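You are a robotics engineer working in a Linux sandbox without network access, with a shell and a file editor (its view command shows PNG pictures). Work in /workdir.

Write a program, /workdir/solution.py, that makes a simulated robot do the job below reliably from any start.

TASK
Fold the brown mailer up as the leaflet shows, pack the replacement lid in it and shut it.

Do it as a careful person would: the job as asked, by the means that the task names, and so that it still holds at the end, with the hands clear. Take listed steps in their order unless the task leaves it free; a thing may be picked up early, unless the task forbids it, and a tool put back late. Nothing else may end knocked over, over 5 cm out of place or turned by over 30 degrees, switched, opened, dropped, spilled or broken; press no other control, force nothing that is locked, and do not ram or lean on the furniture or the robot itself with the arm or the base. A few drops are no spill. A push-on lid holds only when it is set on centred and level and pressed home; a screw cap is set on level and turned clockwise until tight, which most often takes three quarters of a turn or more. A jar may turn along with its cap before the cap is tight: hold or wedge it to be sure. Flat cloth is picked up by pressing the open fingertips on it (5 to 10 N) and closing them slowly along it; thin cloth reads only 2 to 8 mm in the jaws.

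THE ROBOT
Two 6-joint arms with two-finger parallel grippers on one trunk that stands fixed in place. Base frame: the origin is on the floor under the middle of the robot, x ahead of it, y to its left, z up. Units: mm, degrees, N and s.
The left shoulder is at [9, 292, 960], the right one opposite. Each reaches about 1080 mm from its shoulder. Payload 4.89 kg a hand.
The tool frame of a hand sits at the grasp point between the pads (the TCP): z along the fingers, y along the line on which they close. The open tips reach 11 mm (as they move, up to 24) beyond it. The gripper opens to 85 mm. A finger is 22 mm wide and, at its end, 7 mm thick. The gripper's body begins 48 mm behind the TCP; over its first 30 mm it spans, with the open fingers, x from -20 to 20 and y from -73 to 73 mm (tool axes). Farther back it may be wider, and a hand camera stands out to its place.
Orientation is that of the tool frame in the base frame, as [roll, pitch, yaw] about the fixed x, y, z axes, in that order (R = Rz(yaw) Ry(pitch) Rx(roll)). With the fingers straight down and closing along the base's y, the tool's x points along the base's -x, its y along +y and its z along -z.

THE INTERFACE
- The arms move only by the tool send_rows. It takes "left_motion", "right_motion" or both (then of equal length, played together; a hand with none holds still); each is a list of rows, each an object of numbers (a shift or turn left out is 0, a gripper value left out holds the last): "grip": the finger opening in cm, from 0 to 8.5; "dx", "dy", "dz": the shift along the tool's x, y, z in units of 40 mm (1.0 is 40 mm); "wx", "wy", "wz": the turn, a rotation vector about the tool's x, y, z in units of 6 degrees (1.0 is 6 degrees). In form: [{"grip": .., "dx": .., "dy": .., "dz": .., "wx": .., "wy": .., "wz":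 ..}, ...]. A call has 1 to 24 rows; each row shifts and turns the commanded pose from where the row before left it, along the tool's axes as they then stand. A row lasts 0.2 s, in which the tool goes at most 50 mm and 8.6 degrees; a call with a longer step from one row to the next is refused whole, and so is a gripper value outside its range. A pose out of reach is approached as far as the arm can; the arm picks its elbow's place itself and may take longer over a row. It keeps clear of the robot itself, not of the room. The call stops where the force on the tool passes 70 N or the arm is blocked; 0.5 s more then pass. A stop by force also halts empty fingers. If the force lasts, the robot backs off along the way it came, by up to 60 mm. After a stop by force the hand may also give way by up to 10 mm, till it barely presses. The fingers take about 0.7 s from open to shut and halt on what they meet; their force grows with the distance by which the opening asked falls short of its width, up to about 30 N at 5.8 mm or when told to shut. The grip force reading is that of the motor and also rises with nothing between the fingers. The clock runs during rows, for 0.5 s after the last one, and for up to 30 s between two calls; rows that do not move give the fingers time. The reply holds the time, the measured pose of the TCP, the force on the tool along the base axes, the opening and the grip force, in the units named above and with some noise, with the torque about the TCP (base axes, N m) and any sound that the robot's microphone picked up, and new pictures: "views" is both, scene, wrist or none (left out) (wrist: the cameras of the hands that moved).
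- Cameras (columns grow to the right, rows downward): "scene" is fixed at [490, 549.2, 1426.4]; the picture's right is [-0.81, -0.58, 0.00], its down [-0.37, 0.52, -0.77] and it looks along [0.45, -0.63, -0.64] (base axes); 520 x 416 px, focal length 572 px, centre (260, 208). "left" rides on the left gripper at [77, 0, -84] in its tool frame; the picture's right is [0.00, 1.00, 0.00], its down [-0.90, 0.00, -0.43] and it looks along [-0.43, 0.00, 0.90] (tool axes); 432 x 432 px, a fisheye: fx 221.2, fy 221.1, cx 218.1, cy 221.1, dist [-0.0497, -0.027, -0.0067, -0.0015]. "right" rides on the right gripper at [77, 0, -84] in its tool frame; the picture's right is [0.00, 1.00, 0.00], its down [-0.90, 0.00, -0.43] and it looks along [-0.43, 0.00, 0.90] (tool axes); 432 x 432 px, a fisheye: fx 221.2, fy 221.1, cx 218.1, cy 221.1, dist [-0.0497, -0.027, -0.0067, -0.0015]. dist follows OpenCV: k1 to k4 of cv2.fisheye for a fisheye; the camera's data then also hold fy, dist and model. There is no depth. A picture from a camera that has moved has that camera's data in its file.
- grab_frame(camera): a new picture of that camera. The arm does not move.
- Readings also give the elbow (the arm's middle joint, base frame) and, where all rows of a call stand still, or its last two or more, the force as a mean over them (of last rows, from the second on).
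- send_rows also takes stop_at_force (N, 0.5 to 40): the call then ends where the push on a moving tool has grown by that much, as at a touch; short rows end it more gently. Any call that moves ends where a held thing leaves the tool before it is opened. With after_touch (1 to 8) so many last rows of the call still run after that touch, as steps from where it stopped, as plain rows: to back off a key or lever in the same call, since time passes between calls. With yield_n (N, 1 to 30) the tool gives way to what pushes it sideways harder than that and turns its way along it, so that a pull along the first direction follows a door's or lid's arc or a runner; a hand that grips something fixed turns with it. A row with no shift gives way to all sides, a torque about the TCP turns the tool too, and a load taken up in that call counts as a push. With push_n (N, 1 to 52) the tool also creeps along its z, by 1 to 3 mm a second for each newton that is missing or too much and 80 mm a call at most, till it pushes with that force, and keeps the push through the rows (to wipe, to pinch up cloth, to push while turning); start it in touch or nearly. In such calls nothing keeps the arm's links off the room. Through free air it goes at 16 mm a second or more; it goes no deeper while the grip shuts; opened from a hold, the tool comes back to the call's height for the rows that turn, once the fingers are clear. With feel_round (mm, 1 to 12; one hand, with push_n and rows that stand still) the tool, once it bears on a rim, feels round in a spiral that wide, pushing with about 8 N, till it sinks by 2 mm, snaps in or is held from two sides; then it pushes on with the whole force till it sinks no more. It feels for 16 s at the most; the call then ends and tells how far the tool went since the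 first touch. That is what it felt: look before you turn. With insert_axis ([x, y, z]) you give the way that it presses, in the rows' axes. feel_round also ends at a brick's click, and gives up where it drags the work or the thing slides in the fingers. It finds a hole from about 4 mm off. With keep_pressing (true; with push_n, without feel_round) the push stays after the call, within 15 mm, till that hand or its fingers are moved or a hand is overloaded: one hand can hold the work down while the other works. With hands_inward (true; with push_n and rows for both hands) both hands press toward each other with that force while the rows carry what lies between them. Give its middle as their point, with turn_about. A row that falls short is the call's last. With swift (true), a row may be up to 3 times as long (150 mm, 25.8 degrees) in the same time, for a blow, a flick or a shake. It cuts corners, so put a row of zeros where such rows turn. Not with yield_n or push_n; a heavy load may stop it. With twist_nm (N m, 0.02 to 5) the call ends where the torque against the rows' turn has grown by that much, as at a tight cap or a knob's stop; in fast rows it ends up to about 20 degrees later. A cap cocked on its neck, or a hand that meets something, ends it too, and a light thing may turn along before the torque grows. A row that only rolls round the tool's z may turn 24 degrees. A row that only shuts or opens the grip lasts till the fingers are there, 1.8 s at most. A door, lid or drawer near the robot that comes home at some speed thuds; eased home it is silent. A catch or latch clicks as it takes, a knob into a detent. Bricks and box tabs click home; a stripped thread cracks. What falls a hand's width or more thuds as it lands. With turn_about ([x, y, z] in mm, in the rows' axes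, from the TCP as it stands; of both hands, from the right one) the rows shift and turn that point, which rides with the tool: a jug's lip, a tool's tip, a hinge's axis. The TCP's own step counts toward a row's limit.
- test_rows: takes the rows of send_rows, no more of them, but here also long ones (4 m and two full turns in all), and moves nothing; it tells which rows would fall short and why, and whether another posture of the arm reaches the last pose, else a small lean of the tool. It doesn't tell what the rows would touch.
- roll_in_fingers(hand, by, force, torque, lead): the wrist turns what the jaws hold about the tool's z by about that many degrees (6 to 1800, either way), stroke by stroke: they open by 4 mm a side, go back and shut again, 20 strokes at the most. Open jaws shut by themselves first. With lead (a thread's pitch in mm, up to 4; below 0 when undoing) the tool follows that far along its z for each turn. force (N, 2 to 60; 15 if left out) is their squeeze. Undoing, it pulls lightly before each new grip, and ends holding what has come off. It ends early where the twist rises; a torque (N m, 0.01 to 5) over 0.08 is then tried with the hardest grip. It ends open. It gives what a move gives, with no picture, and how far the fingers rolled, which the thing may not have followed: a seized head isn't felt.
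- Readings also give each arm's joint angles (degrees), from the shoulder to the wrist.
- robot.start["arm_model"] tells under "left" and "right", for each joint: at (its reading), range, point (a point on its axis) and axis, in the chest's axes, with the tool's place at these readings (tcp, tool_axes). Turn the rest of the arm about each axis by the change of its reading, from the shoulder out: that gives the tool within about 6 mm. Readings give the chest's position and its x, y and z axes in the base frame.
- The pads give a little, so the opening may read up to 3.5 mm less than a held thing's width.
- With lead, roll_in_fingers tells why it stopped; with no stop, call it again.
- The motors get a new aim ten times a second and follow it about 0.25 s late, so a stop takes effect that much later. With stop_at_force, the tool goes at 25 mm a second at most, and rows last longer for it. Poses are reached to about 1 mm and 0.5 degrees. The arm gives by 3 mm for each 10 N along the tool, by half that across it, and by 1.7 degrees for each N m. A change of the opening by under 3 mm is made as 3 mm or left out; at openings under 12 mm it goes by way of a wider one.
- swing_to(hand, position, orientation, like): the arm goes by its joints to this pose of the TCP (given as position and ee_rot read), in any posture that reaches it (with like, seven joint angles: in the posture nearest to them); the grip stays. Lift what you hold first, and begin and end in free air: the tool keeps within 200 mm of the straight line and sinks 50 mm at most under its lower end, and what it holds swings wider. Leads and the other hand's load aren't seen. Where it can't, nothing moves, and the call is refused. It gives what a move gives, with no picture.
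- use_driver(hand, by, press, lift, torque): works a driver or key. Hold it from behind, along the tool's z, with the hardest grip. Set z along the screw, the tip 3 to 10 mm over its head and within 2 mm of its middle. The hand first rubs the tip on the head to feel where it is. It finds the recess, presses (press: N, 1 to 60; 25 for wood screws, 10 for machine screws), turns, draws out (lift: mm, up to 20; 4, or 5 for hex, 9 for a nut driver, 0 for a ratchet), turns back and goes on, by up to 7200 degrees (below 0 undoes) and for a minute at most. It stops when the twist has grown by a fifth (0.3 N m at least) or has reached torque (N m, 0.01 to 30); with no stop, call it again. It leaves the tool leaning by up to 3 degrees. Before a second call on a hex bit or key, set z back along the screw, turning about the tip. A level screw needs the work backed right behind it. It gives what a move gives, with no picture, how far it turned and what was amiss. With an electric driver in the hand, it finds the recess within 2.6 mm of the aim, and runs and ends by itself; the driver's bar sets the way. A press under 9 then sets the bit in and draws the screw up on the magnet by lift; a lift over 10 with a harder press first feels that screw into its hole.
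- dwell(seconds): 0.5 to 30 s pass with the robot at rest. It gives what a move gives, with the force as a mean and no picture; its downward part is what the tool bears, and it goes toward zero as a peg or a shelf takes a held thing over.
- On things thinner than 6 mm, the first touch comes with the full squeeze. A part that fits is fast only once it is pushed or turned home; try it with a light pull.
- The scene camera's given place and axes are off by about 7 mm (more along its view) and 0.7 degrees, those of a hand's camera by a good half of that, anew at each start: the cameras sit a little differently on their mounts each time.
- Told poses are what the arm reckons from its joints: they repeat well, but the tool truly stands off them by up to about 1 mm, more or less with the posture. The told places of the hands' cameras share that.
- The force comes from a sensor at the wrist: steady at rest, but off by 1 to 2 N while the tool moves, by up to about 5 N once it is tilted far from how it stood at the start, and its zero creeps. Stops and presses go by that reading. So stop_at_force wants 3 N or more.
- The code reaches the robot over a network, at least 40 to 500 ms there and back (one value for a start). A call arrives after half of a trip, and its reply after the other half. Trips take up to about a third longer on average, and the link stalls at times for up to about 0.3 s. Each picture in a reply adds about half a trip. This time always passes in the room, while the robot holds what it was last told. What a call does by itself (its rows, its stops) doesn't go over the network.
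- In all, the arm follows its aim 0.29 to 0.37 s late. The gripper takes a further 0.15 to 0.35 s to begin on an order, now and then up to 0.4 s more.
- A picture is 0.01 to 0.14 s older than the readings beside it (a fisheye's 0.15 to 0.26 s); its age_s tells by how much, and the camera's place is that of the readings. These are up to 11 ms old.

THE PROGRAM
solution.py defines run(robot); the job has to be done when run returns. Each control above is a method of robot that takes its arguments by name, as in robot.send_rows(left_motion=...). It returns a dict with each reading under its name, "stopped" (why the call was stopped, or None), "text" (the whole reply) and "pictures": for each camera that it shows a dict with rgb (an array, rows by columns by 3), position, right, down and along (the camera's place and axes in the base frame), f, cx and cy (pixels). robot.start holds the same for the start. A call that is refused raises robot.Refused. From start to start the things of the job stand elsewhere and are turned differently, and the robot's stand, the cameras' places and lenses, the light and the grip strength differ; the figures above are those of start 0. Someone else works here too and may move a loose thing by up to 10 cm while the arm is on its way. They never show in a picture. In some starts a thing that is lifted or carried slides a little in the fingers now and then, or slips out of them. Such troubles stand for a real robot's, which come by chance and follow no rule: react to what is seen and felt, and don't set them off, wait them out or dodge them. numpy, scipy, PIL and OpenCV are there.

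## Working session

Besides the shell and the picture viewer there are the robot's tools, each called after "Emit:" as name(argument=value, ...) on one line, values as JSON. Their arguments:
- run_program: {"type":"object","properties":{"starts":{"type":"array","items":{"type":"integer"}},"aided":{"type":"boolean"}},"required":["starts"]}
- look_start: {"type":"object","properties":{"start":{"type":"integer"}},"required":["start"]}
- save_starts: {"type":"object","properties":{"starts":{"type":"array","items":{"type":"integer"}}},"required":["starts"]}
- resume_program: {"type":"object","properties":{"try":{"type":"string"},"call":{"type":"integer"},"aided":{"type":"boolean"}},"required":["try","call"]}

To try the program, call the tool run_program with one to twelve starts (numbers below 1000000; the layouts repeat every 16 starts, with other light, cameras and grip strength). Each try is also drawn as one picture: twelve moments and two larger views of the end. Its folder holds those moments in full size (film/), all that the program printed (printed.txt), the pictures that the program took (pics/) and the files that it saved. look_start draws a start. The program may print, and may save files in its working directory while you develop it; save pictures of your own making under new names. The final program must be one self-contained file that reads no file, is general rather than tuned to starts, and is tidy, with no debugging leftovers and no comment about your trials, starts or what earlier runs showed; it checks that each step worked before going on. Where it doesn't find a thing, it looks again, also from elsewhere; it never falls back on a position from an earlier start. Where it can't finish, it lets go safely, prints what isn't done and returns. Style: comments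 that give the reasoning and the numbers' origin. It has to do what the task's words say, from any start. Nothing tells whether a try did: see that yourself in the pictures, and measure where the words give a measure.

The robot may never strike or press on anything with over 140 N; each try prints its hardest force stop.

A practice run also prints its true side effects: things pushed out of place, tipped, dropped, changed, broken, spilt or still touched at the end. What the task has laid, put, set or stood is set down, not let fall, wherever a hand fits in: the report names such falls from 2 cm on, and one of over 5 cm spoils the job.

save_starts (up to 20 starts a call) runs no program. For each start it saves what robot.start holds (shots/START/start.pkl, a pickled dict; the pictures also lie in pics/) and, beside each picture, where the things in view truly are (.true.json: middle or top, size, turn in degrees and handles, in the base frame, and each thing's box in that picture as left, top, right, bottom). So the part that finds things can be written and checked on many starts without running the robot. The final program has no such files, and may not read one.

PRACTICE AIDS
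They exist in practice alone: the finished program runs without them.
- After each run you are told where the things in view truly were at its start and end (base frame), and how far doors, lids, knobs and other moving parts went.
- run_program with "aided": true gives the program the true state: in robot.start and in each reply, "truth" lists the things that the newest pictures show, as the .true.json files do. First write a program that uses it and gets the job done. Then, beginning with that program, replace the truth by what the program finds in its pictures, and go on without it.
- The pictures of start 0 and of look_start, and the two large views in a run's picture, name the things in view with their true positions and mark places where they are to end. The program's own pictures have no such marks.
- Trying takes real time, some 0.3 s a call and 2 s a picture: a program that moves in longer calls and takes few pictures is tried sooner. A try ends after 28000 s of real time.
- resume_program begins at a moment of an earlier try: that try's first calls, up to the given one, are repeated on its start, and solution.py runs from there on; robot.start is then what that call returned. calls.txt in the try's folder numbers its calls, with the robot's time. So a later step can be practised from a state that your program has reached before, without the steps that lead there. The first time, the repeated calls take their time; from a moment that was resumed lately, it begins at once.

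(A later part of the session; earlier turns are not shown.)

View /workdir/my/lefts.png

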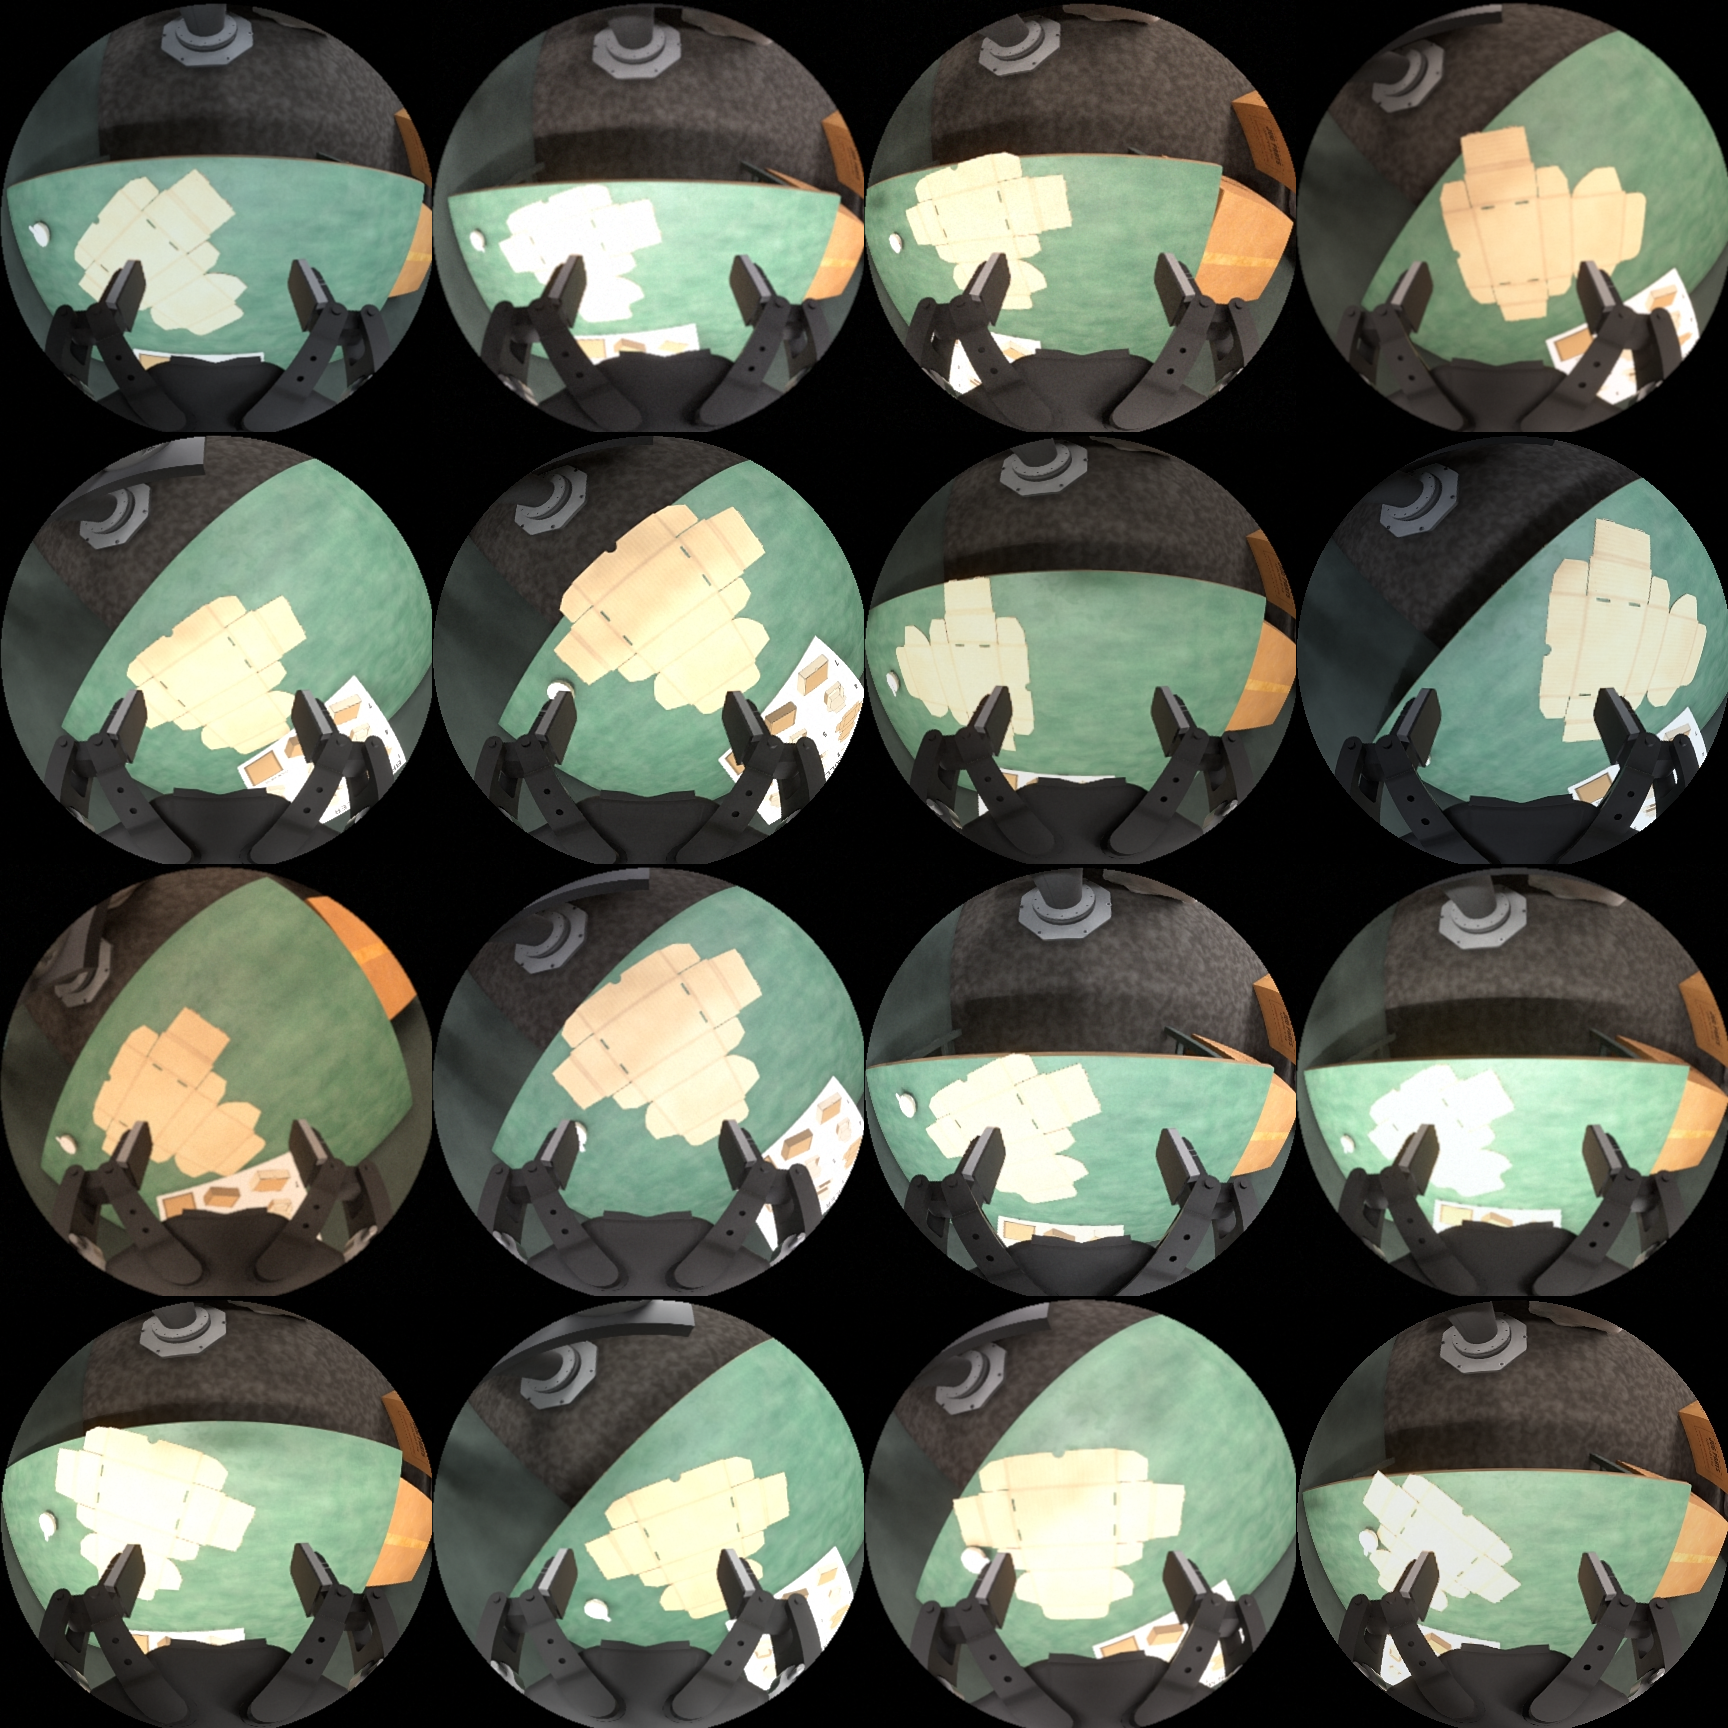

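```bash
cd /workdir; pip list 2>/dev/null | head -50; which gcc g++ cc; cat > cam.py <<'EOF'
import numpy as np, cv2
def project(pic, P):
    P=np.asarray(P,float)
    d=P-np.asarray(pic['position'],float)
    x=d@np.asarray(pic['right'],float); y=d@np.asarray(pic['down'],float); z=d@np.asarray(pic['along'],float)
    if pic.get('model')=='fisheye':
        r=np.hypot(x,y); th=np.arctan2(r,z); k=pic['dist']; t2=th*th
        td=th*(1+t2*(k[0]+t2*(k[1]+t2*(k[2]+t2*k[3]))))
        s=td/np.maximum(r,1e-9)
        u=pic['cx']+pic['f']*x*s; v=pic['cy']+pic['fy']*y*s
        bad=th>1.35
    else:
        u=pic['cx']+pic['f']*x/z; v=pic['cy']+pic['f']*y/z; bad=z<=0
    u=np.where(bad,-1e4,u); v=np.where(bad,-1e4,v)
    return np.stack([u,v],-1)
def warp(pic,P):
    uv=project(pic,P).astype(np.float32)
    return cv2.remap(pic['rgb'],uv[...,0]-0.5,uv[...,1]-0.5,cv2.INTER_LINEAR)
EOF
python3 -c "
import pickle, numpy as np, cv2
from cam import *
from PIL import Image
xs=np.arange(1500,0,-3.); ys=np.arange(1300,-800,-3.)
X,Y=np.meshgrid(xs,ys,indexing='ij'); P=np.stack([X,Y,0*X+741],-1)
ims=[]
for i in [0,2,6,11,3,5,8,14,7]:
    d=pickle.load(open(f'shots/{i}/start.pkl','rb'))
    a=warp(d['pictures']['scene'],P); b=warp(d['pictures']['left'],P)
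    im=np.where(a.sum(-1,keepdims=True)>0,a,b).copy()
    f=lambda x,y:(int((1300-y)/3),int((1500-x)/3))
    for x in range(0,1500,200): cv2.line(im,f(x,1300),f(x,-800),(255,255,0) if x==600 else (120,120,120),1)
    for y in range(-800,1300,200): cv2.line(im,f(0,y),f(1500,y),(255,255,0) if y==0 else (120,120,120),1)
    for y in (420,-420): cv2.circle(im,f(60,y),309,(255,0,0),1)
    cv2.putText(im,str(i),(10,30),0,1,(255,255,255),2)
    ims.append(im)
Image.fromarray(np.vstack([np.hstack(ims[k:k+3]) for k in (0,3,6)])).save('my/top.png')
"
```

```text
which: no gcc in (/usr/local/sbin:/usr/local/bin:/usr/sbin:/usr/bin:/sbin:/bin)
which: no g++ in (/usr/local/sbin:/usr/local/bin:/usr/sbin:/usr/bin:/sbin:/bin)
which: no cc in (/usr/local/sbin:/usr/local/bin:/usr/sbin:/usr/bin:/sbin:/bin)
```

View /workdir/my/top.png

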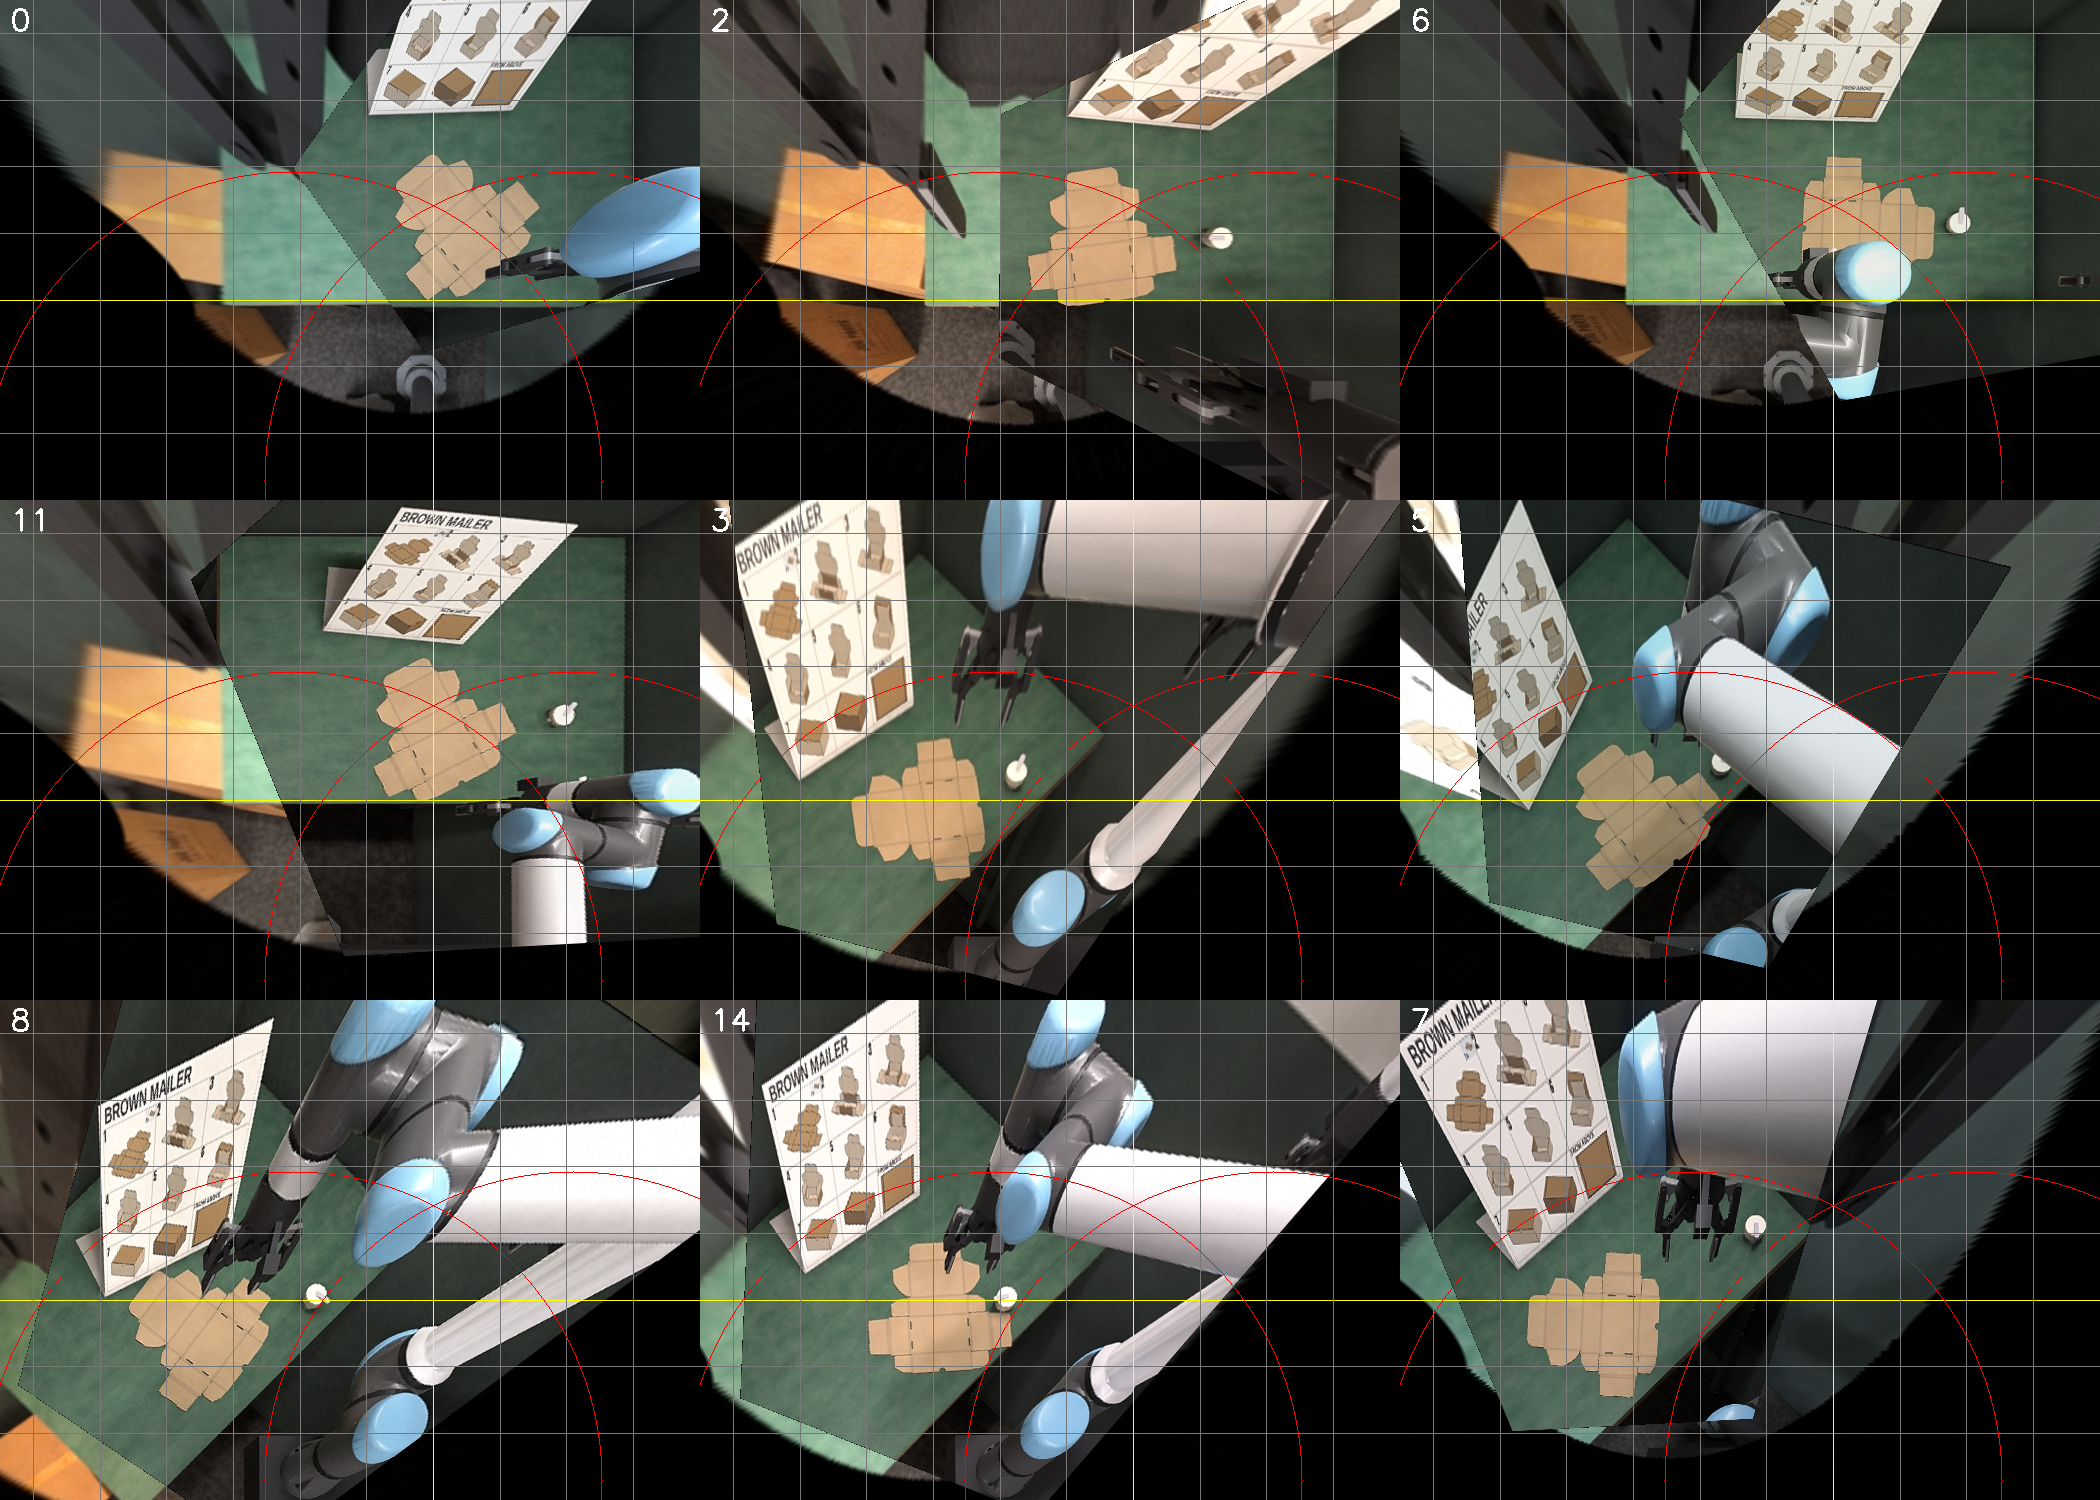

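```bash
cd /workdir; cat > devlib.py <<'EOF'
import numpy as np, pickle, time
from scipy.spatial.transform import Rotation as Rot
np.set_printoptions(precision=1, suppress=True, linewidth=200)
def rotv(axis, deg):
    a=np.asarray(axis,float); return Rot.from_rotvec(a/np.linalg.norm(a)*np.radians(deg)).as_matrix()
def rpy(e): return Rot.from_euler('xyz',e,degrees=True).as_matrix()
def Rz(d): return rotv([0,0,1],d)
def Ry(d): return rotv([0,1,0],d)
def Rx(d): return rotv([1,0,0],d)
def frame(z,y):
    z=np.asarray(z,float); z=z/np.linalg.norm(z); y=np.asarray(y,float); y=y-z*(y@z); y/=np.linalg.norm(y)
    return np.column_stack([np.cross(y,z),y,z])
class Dev:
    def __init__(s,robot):
        s.r=robot; s.last=robot.start; s.T={}
        s.cmd={h:s.meas(h) for h in ('left','right')}
        s.note(robot.start); s.n=0
    def meas(s,h): return np.array(s.last[h+'_position'],float), rpy(s.last[h+'_ee_rot'])
    def F(s,h): return np.array(s.last[h+'_ft_force'],float)
    def note(s,rep):
        s.last=rep
        tr=rep.get('truth')
        if tr:
            if isinstance(tr,dict): tr=tr.get('things',tr)
            for t in tr: s.T[t['name'].replace('brown mailer ','')]=t
            s.fresh={t['name'].replace('brown mailer ','') for t in tr}
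    def angles(s):
        return ' '.join('%s=%.1f'%(''.join(w[0] for w in k.split()) if k!='lid' else k,t['now']) for k,t in sorted(s.T.items()) if 'now' in t and abs(t['now'])>0.05 and k in s.fresh)
    def box(s):
        m=s.T['brown mailer']; return np.array([m['centre'][0],m['centre'][1],740.]), Rz(m['yaw'])
    def rows(s,h,way,mm,deg):
        p,R=s.cmd[h]; out=[]; poses=[]
        for w in way:
            q,Q=np.asarray(w[0],float),w[1]; g=w[2] if len(w)>2 else None
            rv=Rot.from_matrix(R.T@Q).as_rotvec()
            n=max(1,int(np.ceil(max(np.linalg.norm(q-p)/mm,np.degrees(np.linalg.norm(rv))/deg)-1e-9)))
            p0=p; 
            for i in range(n):
                pn=p0+(q-p0)*(i+1)/n; d=R.T@(pn-p)/40; wv=np.degrees(rv)/n/6
                row=dict(dx=d[0],dy=d[1],dz=d[2],wx=wv[0],wy=wv[1],wz=wv[2])
                if g is not None: row['grip']=g/10
                out.append({k:float(v) for k,v in row.items()}); p=pn; R=R@Rot.from_rotvec(rv/n).as_matrix(); poses.append((p,R))
        return out,poses
    def path(s,h,way,mm=40,deg=8,views=None,**kw):
        rows,poses=s.rows(h,way,mm,deg)
        for i in range(0,len(rows),24):
            a={h+'_motion':rows[i:i+24]}
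            if views and i+24>=len(rows): a['views']=views
            s.note(s.r.send_rows(**a,**kw)); s.n+=1
            s.cmd[h]=poses[min(i+24,len(rows))-1]
            if s.last['stopped']:
                print('   stopped:',s.last['stopped']); s.cmd[h]=s.meas(h); break
        return s.last
    def go(s,h,p=None,R=None,g=None,**kw):
        return s.path(h,[(s.cmd[h][0] if p is None else p,s.cmd[h][1] if R is None else R,g)],**kw)
    def by(s,h,d,**kw): return s.go(h,s.cmd[h][0]+np.asarray(d,float),**kw)
    def grab(s,c='scene'):
        rep=s.r.grab_frame(camera=c); l=s.last; s.note(rep); s.last={**l,**rep}; return rep['pictures'][c]
    def show(s,h,tag=''):
        p,R=s.meas(h)
        print(tag,h,'t',s.last['time'],'p',p,'err',p-s.cmd[h][0],'rerr',np.degrees(Rot.from_matrix(R@s.cmd[h][1].T).as_rotvec()),'F',s.F(h),'w',s.last[h+'_gripper_width'])
EOF
cat > solution.py <<'EOF'
import sys, os
sys.path.insert(0,'/workdir')
from devlib import *
def run(robot):
    print(os.getcwd(), type(robot.start['truth']))
    d=Dev(robot)
    c,B=d.box(); print(c)
    W=lambda x,y,z:c+B@np.array([x,y,z],float)
    down=frame([0,0,-1],[0,1,0])
    # finger length at several openings, on bare table
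    d.go('left',[720,420,800],down,85); d.show('left')
    print(d.last['text'])
    for g in (85,70,55,40,20,0):
        d.go('left',[720,420,780],down,g)
        d.go('left',[720,420,740],down,mm=2,stop_at_force=4); d.show('left','touch %d'%g)
        if g==85: print(d.last['text'])
        d.note(robot.dwell(seconds=0.5)); d.show('left','dwell')
        d.by('left',[0,0,0]); d.show('left','zero')
        d.by('left',[0,0,-2]); d.show('left','-2')
        d.by('left',[0,0,20]); d.show('left','+20')
    d.go('left',[720,420,900],down)
    # camera looks at the closed left hand
    d.go('right',[720,150,900],frame([0,1,-0.3],[1,0,0])@Rz(0),85,views='both'); d.show('right')
    print(d.last['text'])
EOF
```

```text
(no output)
```

Emit:
run_program(starts=[2], aided=true)

```text
start 2: the program ran to its end; ended at 59 s after 39 calls; force stops 0; side effects: none; picture: runs/002_start2/film.png
truly, at the start (base frame, mm): brown mailer middle [704.0, 99.0, 741.0], turned -82.0 degrees; replacement lid middle [779.0, -208.0, 756.0], turned -92.0 degrees; brown mailer inside top [708.0, 100.0, 743.0], turned -82.0 degrees; brown mailer right inner wall middle [730.0, -86.0, 741.0], turned to 0.0 degrees (shut 90.0, open 0.0); brown mailer left inner wall middle [678.0, 284.0, 741.0], turned to 0.0 degrees (shut 90.0, open 0.0); brown mailer left wall top middle [682.0, 253.0, 741.0], turned to 0.0 degrees (shut 90.0, open 0.0); brown mailer right wall top middle [726.0, -54.0, 741.0], turned to 0.0 degrees (shut 90.0, open 0.0); brown mailer left front ear middle [604.0, 201.0, 741.0], turned to -0.0 degrees (shut 90.0, open 0.0); brown mailer left outer wall middle [687.0, 221.0, 741.0], turned to -0.0 degrees (shut 90.0, open 0.0); brown mailer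 right front ear middle [637.0, -26.0, 741.0], turned to -0.0 degrees (shut 90.0, open 0.0); brown mailer right outer wall middle [721.0, -22.0, 741.0], turned to -0.0 degrees (shut 90.0, open 0.0); brown mailer left back ear middle [771.0, 225.0, 741.0], turned to 0.0 degrees (shut 90.0, open 0.0); brown mailer right back ear middle [803.0, -3.0, 741.0], turned to 0.0 degrees (shut 90.0, open 0.0); brown mailer front wall middle [619.0, 87.0, 741.0], turned to 0.0 degrees (shut 90.0, open 0.0); brown mailer left lid wing middle [858.0, 225.0, 741.0], turned to 0.0 degrees (shut 90.0, open 0.0); brown mailer back wall middle [789.0, 111.0, 741.0], turned to -0.0 degrees (shut 90.0, open 0.0)
truly, at the end (base frame, mm): brown mailer middle [704.0, 99.0, 741.0], turned -82.0 degrees; replacement lid middle [779.0, -208.0, 756.0], turned -92.0 degrees; brown mailer inside top [708.0, 100.0, 743.0], turned -82.0 degrees; brown mailer left outer wall middle [687.0, 221.0, 741.0], turned to -0.0 degrees (shut 90.0, open 0.0); brown mailer back wall middle [789.0, 111.0, 741.0], turned to -0.0 degrees (shut 90.0, open 0.0); brown mailer left back ear middle [771.0, 225.0, 741.0], turned to 0.0 degrees (shut 90.0, open 0.0); brown mailer left wall top middle [682.0, 253.0, 741.0], turned to 0.0 degrees (shut 90.0, open 0.0); brown mailer front wall middle [619.0, 87.0, 741.0], turned to 0.0 degrees (shut 90.0, open 0.0); brown mailer left front ear middle [604.0, 201.0, 741.0], turned to -0.0 degrees (shut 90.0, open 0.0); brown mailer left inner wall middle [678.0, 284.0, 741.0], turned to 0.0 degrees (shut 90.0, open 0.0); brown mailer lid middle [872.0, 123.0, 741.0], turned to -0.0 degrees (shut 90.0, open 0.0); brown mailer left lid wing middle [858.0, 225.0, 741.0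], turned to 0.0 degrees (shut 90.0, open 0.0); brown mailer right outer wall middle [721.0, -22.0, 741.0], turned to -0.0 degrees (shut 90.0, open 0.0); brown mailer right back ear middle [803.0, -3.0, 741.0], turned to 0.0 degrees (shut 90.0, open 0.0); brown mailer right front ear middle [637.0, -26.0, 741.0], turned to -0.0 degrees (shut 90.0, open 0.0); brown mailer right wall top middle [726.0, -54.0, 741.0], turned to 0.0 degrees (shut 90.0, open 0.0)
truly, parts that move: brown mailer right inner wall turns from 90 (shut) to 0 (open) degrees: 0 at the start, 0 to 0 on the way, 0 at the end; brown mailer left inner wall turns from 90 (shut) to 0 (open) degrees: 0 at the start, 0 to 0 on the way, 0 at the end; brown mailer left wall top turns from 90 (shut) to 0 (open) degrees: 0 at the start, 0 to 0 on the way, 0 at the end; brown mailer right wall top turns from 90 (shut) to 0 (open) degrees: 0 at the start, 0 to 0 on the way, 0 at the end; brown mailer left front ear turns from 90 (shut) to 0 (open) degrees: -0 at the start, -0 to -0 on the way, -0 at the end; brown mailer left outer wall turns from 90 (shut) to 0 (open) degrees: -0 at the start, -0 to -0 on the way, -0 at the end; brown mailer right front ear turns from 90 (shut) to 0 (open) degrees: -0 at the start, -0 to -0 on the way, -0 at the end; brown mailer right outer wall turns from 90 (shut) to 0 (open) degrees: -0 at the start, -0 to -0 on the way, -0 at the end
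ero left t 35.4 p [719.7 420.2 761.8] err [0. 0. 0.] rerr [0. 0. 0.] F [0.2 0.2 0.6] w 40.5
-2 left t 36.3 p [719.7 420.2 761.8] err [0. 0. 2.] rerr [0. 0. 0.] F [-0.8  0.3  4.7] w 40.5
+20 left t 37.3 p [719.1 420.  779.6] err [-0.6 -0.2 -0.2] rerr [0. 0. 0.] F [ 0.4 -0.2 -0.6] w 40.5
   stopped: stopped in row 11 (left hand): the force on the tool changed by as much as was asked; the commanded pose now lies on the row's line, as far along as the tool got
touch 20 left t 41.6 p [719.9 419.6 763.4] err [0. 0. 0.] rerr [0. 0. 0.] F [0.9 0.3 1.1] w 20.5
dwell left t 42.7 p [719.9 419.6 763.4] err [0. 0. 0.] rerr [0. 0. 0.] F [0.7 0.2 0.8] w 20.5
zero left t 43.6 p [719.9 419.6 763.4] err [0. 0. 0.] rerr [0. 0. 0.] F [0.8 0.3 0.6] w 20.5
-2 left t 44.6 p [719.9 419.6 763.3] err [0.  0.  1.9] rerr [0. 0. 0.] F [-0.5  0.4  5.1] w 20.5
+20 left t 45.5 p [719.8 419.3 781.4] err [-0.1 -0.3  0. ] rerr [-0.1  0.   0. ] F [0.7 0.4 0. ] w 20.5
   stopped: stopped in row 11 (left hand): the force on the tool changed by as much as was asked; the commanded pose now lies on the row's line, as far along as the tool got
touch 0 left t 50.0 p [720.3 419.6 763.4] err [0. 0. 0.] rerr [0. 0. 0.] F [1.1 0.3 1.6] w 0.0
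dwell left t 51.1 p [720.2 419.6 763.4] err [-0.1  0.   0. ] rerr [-0.1  0.   0. ] F [1.2 0.3 0.6] w 0.0
zero left t 52.0 p [720.2 419.6 763.4] err [-0.1  0.   0. ] rerr [-0.1  0.   0. ] F [1.1 0.4 0.7] w 0.0
-2 left t 53.0 p [720.2 419.6 763.3] err [-0.1  0.   1.9] rerr [0. 0. 0.] F [-0.2  0.3  4.8] w 0.0
+20 left t 53.9 p [719.8 419.4 781.1] err [-0.5 -0.2 -0.3] rerr [-0.1  0.   0. ] F [ 0.   0.1 -0.4] w 0.0
 right t 58.9 p [719.6 150.2 899.4] err [-0.4  0.2 -0.6] rerr [-0.2  0.  -0. ] F [-0.9  0.8 -2. ] w 85.2
time: 58.9
left_position: [719.6, 420.4, 899.7]
left_ee_rot: [-179.9, 0.0, 179.9]
left_ft_force: [-0.2, 1.0, 0.5]
left_ft_torque: [-0.14, -0.03, 0.01]
left_gripper_width: 0.0
left_gripper_force: 20.4
left_joint angles: [-11.8, 28.6, 0.0, 90.6, 119.2, 89.9, -11.9]
left_elbow: [261.1, 454.9, 1333.0]
right_position: [719.6, 150.2, 899.4]
right_ee_rot: [180.0, -73.1, 90.0]
right_ft_force: [-0.9, 0.8, -2.0]
right_ft_torque: [0.23, -0.02, -0.18]
right_gripper_width: 85.2
right_gripper_force: 0.0
right_joint angles: [16.8, 60.6, 0.0, 72.5, 176.4, 23.6, 135.9]
right_elbow: [411.9, -306.0, 1169.0]
right joints allow a turn about the tool's z of: [40.0, -310.0]
chest position: [0.1, -0.1, 960.1]
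chest axes: [[1.0, 0.0001, 0.0], [-0.0001, 1.0, 0.0], [0.0, 0.0, 1.0]]
```

```bash
cd /workdir; ls runs runs/002_start2 runs/002_start2/pics runs/002_start2/film; head -50 runs/002_start2/printed.txt | cut -c1-220; head -5 runs/002_start2/calls.txt | cut -c1-300
```

```text
runs:
002_start2

runs/002_start2:
calls.txt
film
film.png
pics
printed.txt
solution.py

runs/002_start2/film:
00_0s.png
01_7s.png
02_13s.png
03_18s.png
04_25s.png
05_30s.png
06_36s.png
07_42s.png
08_47s.png
09_53s.png
10_59s.png
11_59s.png

runs/002_start2/pics:
000_left.json
000_left.png
000_right.json
000_right.png
000_scene.json
000_scene.png
048_right.json
048_right.png
048_scene.json
048_scene.png
/workdir/runs/002_start2 <class 'list'>
[704.  99. 740.]
 left t 2.2 p [719. 420. 800.] err [-1.  0.  0.] rerr [-0.1  0.2 -0.1] F [ 1.  -0.4  0.9] w 85.2
time: 2.2
left_position: [719.0, 420.0, 800.0]
left_ee_rot: [-179.9, -0.2, 179.9]
left_ft_force: [1.0, -0.4, 0.9]
left_ft_torque: [0.07, 0.14, 0.02]
left_gripper_width: 85.2
left_gripper_force: 0.1
left_joint angles: [-11.8, 36.4, 0.0, 95.0, 131.2, 89.9, -11.9]
left_elbow: [308.9, 465.1, 1301.8]
right_position: [675.8, -268.0, 974.0]
right_ee_rot: [-180.0, 0.0, -180.0]
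right_ft_force: [0.1, 0.1, -0.3]
right_ft_torque: [-0.02, 0.01, 0.01]
right_gripper_width: 85.2
right_gripper_force: 0.1
right_joint angles: [1.7, 21.2, 0.0, 89.8, 110.9, 90.0, 1.6]
right_elbow: [213.0, -409.2, 1356.0]
left joints allow a turn about the tool's z of: [160.0, -180.0]
chest position: [0.2, 0.0, 960.1]
chest axes: [[1.0, 0.0, -0.0001], [0.0, 1.0, 0.0], [0.0001, 0.0, 1.0]]
   stopped: stopped in row 17 (left hand): the force on the tool changed by as much as was asked; the commanded pose now lies on the row's line, as far along as the tool got
touch 85 left t 7.2 p [719.8 420.1 750.1] err [0. 0. 0.] rerr [0. 0. 0.] F [0.2 0.1 1. ] w 85.2
time: 7.2
left_position: [719.8, 420.1, 750.1]
left_ee_rot: [180.0, -0.1, 179.9]
left_ft_force: [0.2, 0.1, 1.0]
left_ft_torque: [-0.01, 0.02, 0.03]
left_gripper_width: 85.2
left_gripper_force: 0.3
left_joint angles: [-11.7, 41.2, 0.0, 96.0, 137.1, 90.0, -11.8]
left_elbow: [335.1, 469.9, 1280.1]
right_position: [675.7, -268.1, 974.1]
right_ee_rot: [-180.0, 0.0, -180.0]
right_ft_force: [-0.1, 0.0, 0.0]
right_ft_torque: [-0.01, -0.02, 0.0]
right_gripper_width: 85.2
right_gripper_force: 0.0
right_joint angles: [1.7, 21.2, 0.0, 89.8, 110.9, 90.0, 1.6]
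right_elbow: [213.0, -409.2, 1356.0]
left joints allow a turn about the tool's z of: [160.0, -180.0]
chest position: [0.1, -0.1, 960.1]
chest axes: [[1.0, 0.0, 0.0], [0.0, 1.0, 0.0], [0.0, 0.0, 1.0]]
stopped in row 17 (left hand): the force on the tool changed by as much as was asked; the commanded pose now lies on the row's line, as far along as the tool got
dwell left t 8.2 p [719.8 420.1 750.1] err [0. 0. 0.] rerr [-0.  -0.1 -0. ] F [0.2 0.2 0.6] w 85.2
zero left t 9.2 p [719.8 420.2 750.1] err [0.  0.1 0. ] rerr [-0.  -0.1 -0. ] F [-0.1  0.2  0.6] w 85.2
-2 left t 10.1 p [719.8 420.2 750. ] err [0.  0.1 1.9] rerr [-0.  -0.1 -0. ] F [-1.1  0.5  5. ] w 85.2
+20 left t 11.1 p [719.1 420.  767.9] err [-0.7 -0.1 -0.2] rerr [-0.  -0.1 -0. ] F [-0.3  0.9  0.3] w 85.2
1 2.2 s send_rows
2 3.1 s send_rows
3 7.2 s send_rows
4 8.2 s dwell
5 9.2 s send_rows
```

View /workdir/runs/002_start2/film.png

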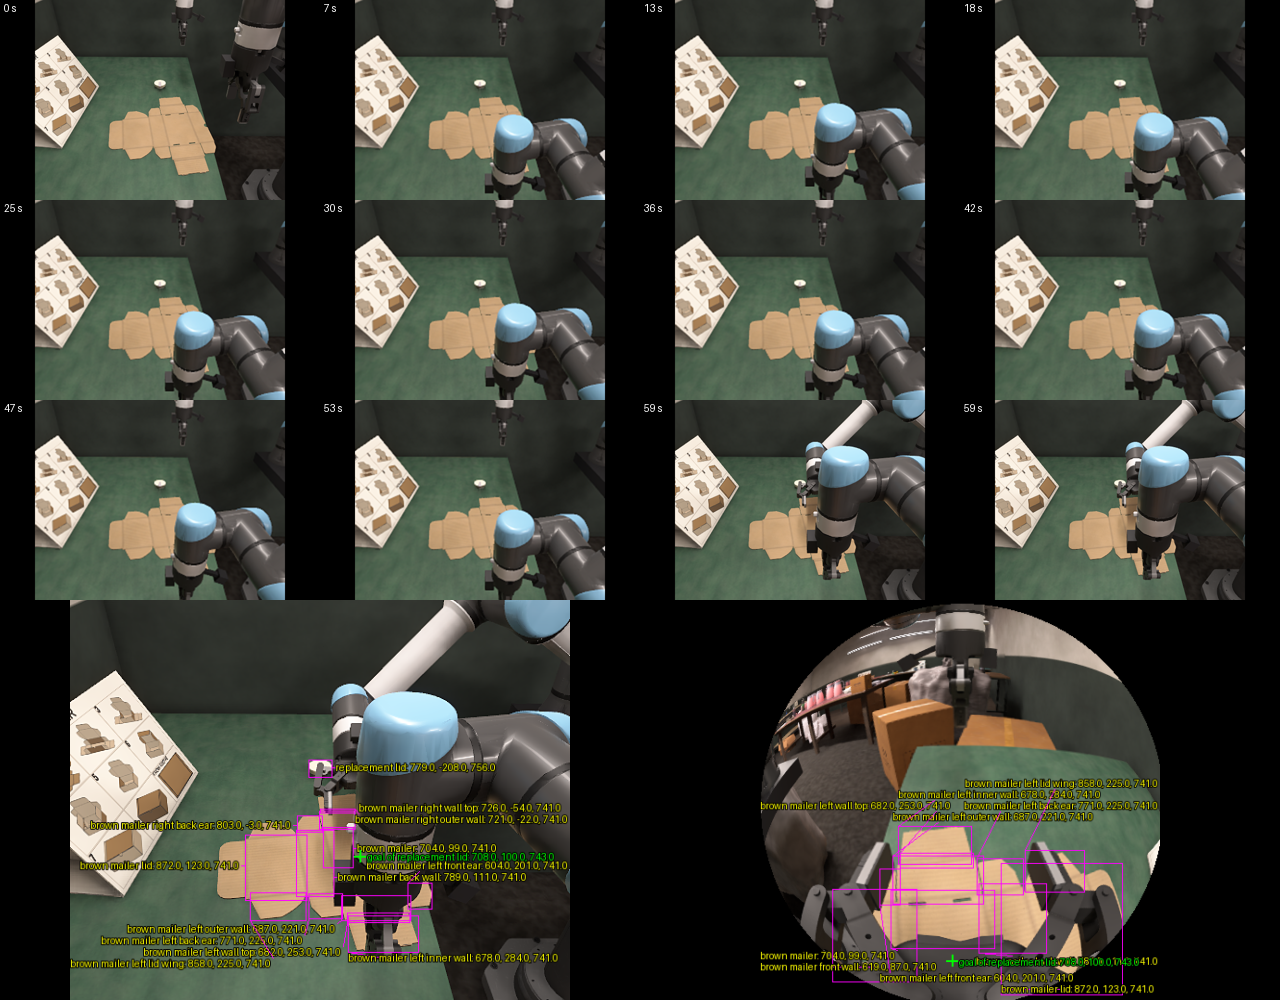

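```bash
cd /workdir; grep -E "^touch|^-2" runs/002_start2/printed.txt | cut -c1-120
cat > solution.py <<'EOF'
import sys, os
sys.path.insert(0,'/workdir')
from devlib import *
def run(robot):
    d=Dev(robot)
    c,B=d.box(); print(c)
    W=lambda x,y,z:c+B@np.array([x,y,z],float)
    V=lambda *v:B@np.array(v,float)
    # right hand holds the base, tilted toward the box's right
    Rr=frame(V(-1,0,-1),V(0,-1,0)); print('camera side', Rr[:,0])
    if Rr[2,0]<0: Rr=Rr@Rz(180)
    tip=lambda R,p:p-23.5*R[:,2]
    d.go('right',tip(Rr,W(30,0,120)),Rr,0); d.show('right')
    d.go('right',tip(Rr,W(30,0,20)),Rr,0)
    d.by('right',[0,0,-20],mm=2,stop_at_force=4); d.show('right')
    d.by('right',[0,0,-5]); d.show('right')
    # left hand: closed, flat back of a finger toward the edge of the left inner wall
    Rl=frame([0,0,-1],V(-1,0,0))
    d.go('left',tip(Rl,W(-235,0,100)),Rl,0)
    d.go('left',tip(Rl,W(-235,0,10)),Rl,0)
    d.by('left',[0,0,-15],mm=2,stop_at_force=4); d.show('left')
    z0=d.cmd['left'][0][2]
    d.by('left',[0,0,0.5]); d.show('left')
    d.by('left',V(25,0,0),mm=1,stop_at_force=4); d.show('left','edge'); 
    print('edge at',B.T@(d.cmd['left'][0]-c))
    d.by('left',V(1,0,0)); d.show('left','edge+1')
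    p0=d.cmd['left'][0].copy()
    L=122.
    for a in (2,4,7,10,15,20,25,30):
        r=np.radians(a)
        d.go('left',p0+V(L*(1-np.cos(r))+0.03*a,0,L*np.sin(r)),mm=3,views='scene'); d.show('left',str(a)); print(d.angles(), d.box()[0])
    d.by('left',V(-40,0,0),views='scene');print(d.angles(), d.box()[0])
EOF
```

```text
touch 85 left t 7.2 p [719.8 420.1 750.1] err [0. 0. 0.] rerr [0. 0. 0.] F [0.2 0.1 1. ] w 85.2
-2 left t 10.1 p [719.8 420.2 750. ] err [0.  0.1 1.9] rerr [-0.  -0.1 -0. ] F [-1.1  0.5  5. ] w 85.2
touch 70 left t 16.2 p [720.4 420.1 755.5] err [0. 0. 0.] rerr [0. 0. 0.] F [0.3 0.6 1.2] w 70.5
-2 left t 19.2 p [720.4 420.2 755.4] err [0.  0.1 1.9] rerr [0. 0. 0.] F [-0.8  0.6  4.9] w 70.5
touch 55 left t 24.9 p [719.8 420.2 759.4] err [0. 0. 0.] rerr [0. 0. 0.] F [0.1 0.5 0.2] w 55.2
-2 left t 27.9 p [719.6 420.2 759.3] err [-0.2  0.   1.9] rerr [-0.  -0.1 -0. ] F [1.8 0.4 3.6] w 55.5
touch 40 left t 33.4 p [719.7 420.2 761.8] err [0. 0. 0.] rerr [0. 0. 0.] F [0.5 0.2 1.1] w 40.5
-2 left t 36.3 p [719.7 420.2 761.8] err [0. 0. 2.] rerr [0. 0. 0.] F [-0.8  0.3  4.7] w 40.5
touch 20 left t 41.6 p [719.9 419.6 763.4] err [0. 0. 0.] rerr [0. 0. 0.] F [0.9 0.3 1.1] w 20.5
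-2 left t 44.6 p [719.9 419.6 763.3] err [0.  0.  1.9] rerr [0. 0. 0.] F [-0.5  0.4  5.1] w 20.5
touch 0 left t 50.0 p [720.3 419.6 763.4] err [0. 0. 0.] rerr [0. 0. 0.] F [1.1 0.3 1.6] w 0.0
-2 left t 53.0 p [720.2 419.6 763.3] err [-0.1  0.   1.9] rerr [0. 0. 0.] F [-0.2  0.3  4.8] w 0.0
```

Emit:
run_program(starts=[2], aided=true)

```text
start 2: the program ran to its end; ended at 34 s after 20 calls; force stops 0; side effects: post box is still touched; picture: runs/003_start2/film.png
truly, at the start (base frame, mm): brown mailer middle [704.0, 99.0, 741.0], turned -82.0 degrees; replacement lid middle [779.0, -208.0, 756.0], turned -92.0 degrees; brown mailer inside top [708.0, 100.0, 743.0], turned -82.0 degrees; brown mailer right inner wall middle [730.0, -86.0, 741.0], turned to 0.0 degrees (shut 90.0, open 0.0); brown mailer left inner wall middle [678.0, 284.0, 741.0], turned to 0.0 degrees (shut 90.0, open 0.0); brown mailer left wall top middle [682.0, 253.0, 741.0], turned to 0.0 degrees (shut 90.0, open 0.0); brown mailer right wall top middle [726.0, -54.0, 741.0], turned to 0.0 degrees (shut 90.0, open 0.0); brown mailer left front ear middle [604.0, 201.0, 741.0], turned to -0.0 degrees (shut 90.0, open 0.0); brown mailer left outer wall middle [687.0, 221.0, 741.0], turned to -0.0 degrees (shut 90.0, open 0.0); brown mailer right front ear middle [637.0, -26.0, 741.0], turned to -0.0 degrees (shut 90.0, open 0.0); brown mailer right outer wall middle [721.0, -22.0, 741.0], turned to -0.0 degrees (shut 90.0, open 0.0); brown mailer left back ear middle [771.0, 225.0, 741.0], turned to 0.0 degrees (shut 90.0, open 0.0); brown mailer right back ear middle [803.0, -3.0, 741.0], turned to 0.0 degrees (shut 90.0, open 0.0); brown mailer front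 wall middle [619.0, 87.0, 741.0], turned to 0.0 degrees (shut 90.0, open 0.0); brown mailer left lid wing middle [858.0, 225.0, 741.0], turned to 0.0 degrees (shut 90.0, open 0.0); brown mailer back wall middle [789.0, 111.0, 741.0], turned to -0.0 degrees (shut 90.0, open 0.0)
truly, at the end (base frame, mm): brown mailer middle [707.0, 88.0, 741.0], turned -81.0 degrees; replacement lid middle [779.0, -208.0, 756.0], turned -92.0 degrees; brown mailer inside top [711.0, 89.0, 743.0], turned -81.0 degrees; brown mailer right outer wall middle [725.0, -33.0, 742.0], turned to 0.0 degrees (shut 90.0, open 0.0); brown mailer front wall middle [623.0, 76.0, 742.0], turned to 0.0 degrees (shut 90.0, open 0.0); brown mailer back wall middle [791.0, 101.0, 741.0], turned to -0.0 degrees (shut 90.0, open 0.0); brown mailer left inner wall middle [679.0, 273.0, 743.0], turned to 0.1 degrees (shut 90.0, open 0.0); brown mailer right front ear middle [641.0, -38.0, 742.0], turned to 0.0 degrees (shut 90.0, open 0.0); brown mailer right back ear middle [807.0, -13.0, 742.0], turned to 0.0 degrees (shut 90.0, open 0.0); brown mailer left wall top middle [684.0, 241.0, 742.0], turned to 0.2 degrees (shut 90.0, open 0.0); brown mailer right wall top middle [730.0, -65.0, 742.0], turned to -0.0 degrees (shut 90.0, open 0.0); brown mailer left outer wall middle [689.0, 209.0, 742.0], turned to 0.8 degrees (shut 90.0, open 0.0); brown mailer right inner wall middle [735.0, -96.0, 742.0], turned to -0.0 degrees (shut 90.0, open 0.0); brown mailer left back ear middle [773.0, 214.0, 742.0], turned to 0.0 degrees (shut 90.0, open 0.0); brown mailer left front ear middle [606.0, 189.0, 742.0], turned to -0.0 degrees (shut 90.0, open 0.0); brown mailer lid middle [874.0, 113.0, 741.0], turned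 to -0.0 degrees (shut 90.0, open 0.0)
truly, parts that move: brown mailer right inner wall turns from 90 (shut) to 0 (open) degrees: 0 at the start, 0 to 0 on the way, -0 at the end; brown mailer left inner wall turns from 90 (shut) to 0 (open) degrees: 0 at the start, 0 to 0.1 on the way, 0.1 at the end; brown mailer left wall top turns from 90 (shut) to 0 (open) degrees: 0 at the start, 0 to 0.2 on the way, 0.2 at the end; brown mailer right wall top turns from 90 (shut) to 0 (open) degrees: 0 at the start, 0 to 0 on the way, -0 at the end; brown mailer left front ear turns from 90 (shut) to 0 (open) degrees: -0 at the start, -0 to -0 on the way, -0 at the end; brown mailer left outer wall turns from 90 (shut) to 0 (open) degrees: -0 at the start, -0 to 1.3 on the way, 0.8 at the end; brown mailer right front ear turns from 90 (shut) to 0 (open) degrees: -0 at the start, -0 to -0 on the way, 0 at the end; brown mailer right outer wall turns from 90 (shut) to 0 (open) degrees: -0 at the start, -0 to -0 on the way, 0 at the end
[704.  99. 740.]
camera side [ 0.1 -0.7 -0.7]
 right t 3.2 p [709.3  53.  876.9] err [-1.2  0.2  0.3] rerr [-0.1  0.1  0.2] F [-0.7  0.3 -1.6] w 0.0
   stopped: stopped in row 8 (right hand): the force on the tool changed by as much as was asked; the commanded pose now lies on the row's line, as far along as the tool got
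 right t 6.7 p [710.3  52.9 767.4] err [0. 0. 0.] rerr [0. 0. 0.] F [-0.7  0.9  0. ] w 0.0
 right t 7.6 p [710.2  52.7 767.1] err [-0.1 -0.2  4.7] rerr [ 0.3 -0.2 -0.1] F [-0.8  0.8  8.2] w 0.0
   stopped: stopped in row 8 (left hand): the force on the tool changed by as much as was asked; the commanded pose now lies on the row's line, as far along as the tool got
 left t 13.0 p [670.4 331.7 763.4] err [0. 0. 0.] rerr [0. 0. 0.] F [1.4 0.2 1. ] w 0.0
 left t 13.9 p [670.3 331.7 763.4] err [-0.1  0.  -0.5] rerr [0. 0. 0.] F [1.3 0.2 0.7] w 0.0
edge left t 20.4 p [674.2 307.6 763.7] err [ 0.3  0.7 -0.2] rerr [0. 0. 0.] F [-0.1  1.4  0.5] w 0.0
edge at [-210.1   -0.9   23.9]
edge+1 left t 21.4 p [674.4 306.5 763.9] err [0.4 0.5 0. ] rerr [0. 0. 0.] F [0.4 1.2 0.3] w 0.0
2 left t 22.5 p [675.  305.6 767.4] err [ 1.  -0.2 -0.8] rerr [0. 0. 0.] F [ 0.5  0.2 -0.8] w 0.0
liw=0.1 low=1.3 lwt=0.2 [707.  88. 740.]
4 left t 23.7 p [675.1 305.9 771.6] err [ 1.   0.4 -0.8] rerr [ 0.  -0.1 -0. ] F [1.1 0.4 0. ] w 0.0
liw=0.1 low=0.9 lwt=0.2 [707.  88. 740.]
7 left t 25.1 p [675.2 305.1 778.3] err [ 1.   0.3 -0.5] rerr [0. 0. 0.] F [1.1 0.3 0. ] w 0.0
liw=0.1 low=0.9 lwt=0.2 [707.  88. 740.]
10 left t 26.5 p [674.9 304.2 784.5] err [ 0.6  0.4 -0.6] rerr [0. 0. 0.] F [ 0.  -0.3  0.1] w 0.0
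liw=0.1 low=0.9 lwt=0.2 [707.  88. 740.]
15 left t 28.1 p [675.2 301.5 795.1] err [ 0.5  0.1 -0.4] rerr [0. 0. 0.] F [ 0.1  0.9 -0.3] w 0.0
liw=0.1 low=0.9 lwt=0.2 [707.  88. 740.]
20 left t 29.7 p [675.9 298.4 804.8] err [ 0.8  0.3 -0.8] rerr [0. 0. 0.] F [0.2 0.5 0.6] w 0.0
liw=0.1 low=0.9 lwt=0.2 [707.  88. 740.]
25 left t 31.2 p [676.9 293.7 815. ] err [ 1.2 -0.2 -0.5] rerr [0. 0. 0.] F [-0.1  0.1 -0.7] w 0.0
liw=0.1 low=0.8 lwt=0.2 [707.  88. 740.]
30 left t 32.8 p [677.3 288.8 824.7] err [ 0.9 -0.1 -0.2] rerr [0. 0. 0.] F [ 0.2  0.9 -0.6] w 0.0
liw=0.1 low=0.8 lwt=0.2 [707.  88. 740.]
liw=0.1 low=0.8 lwt=0.2 [707.  88. 740.]
```

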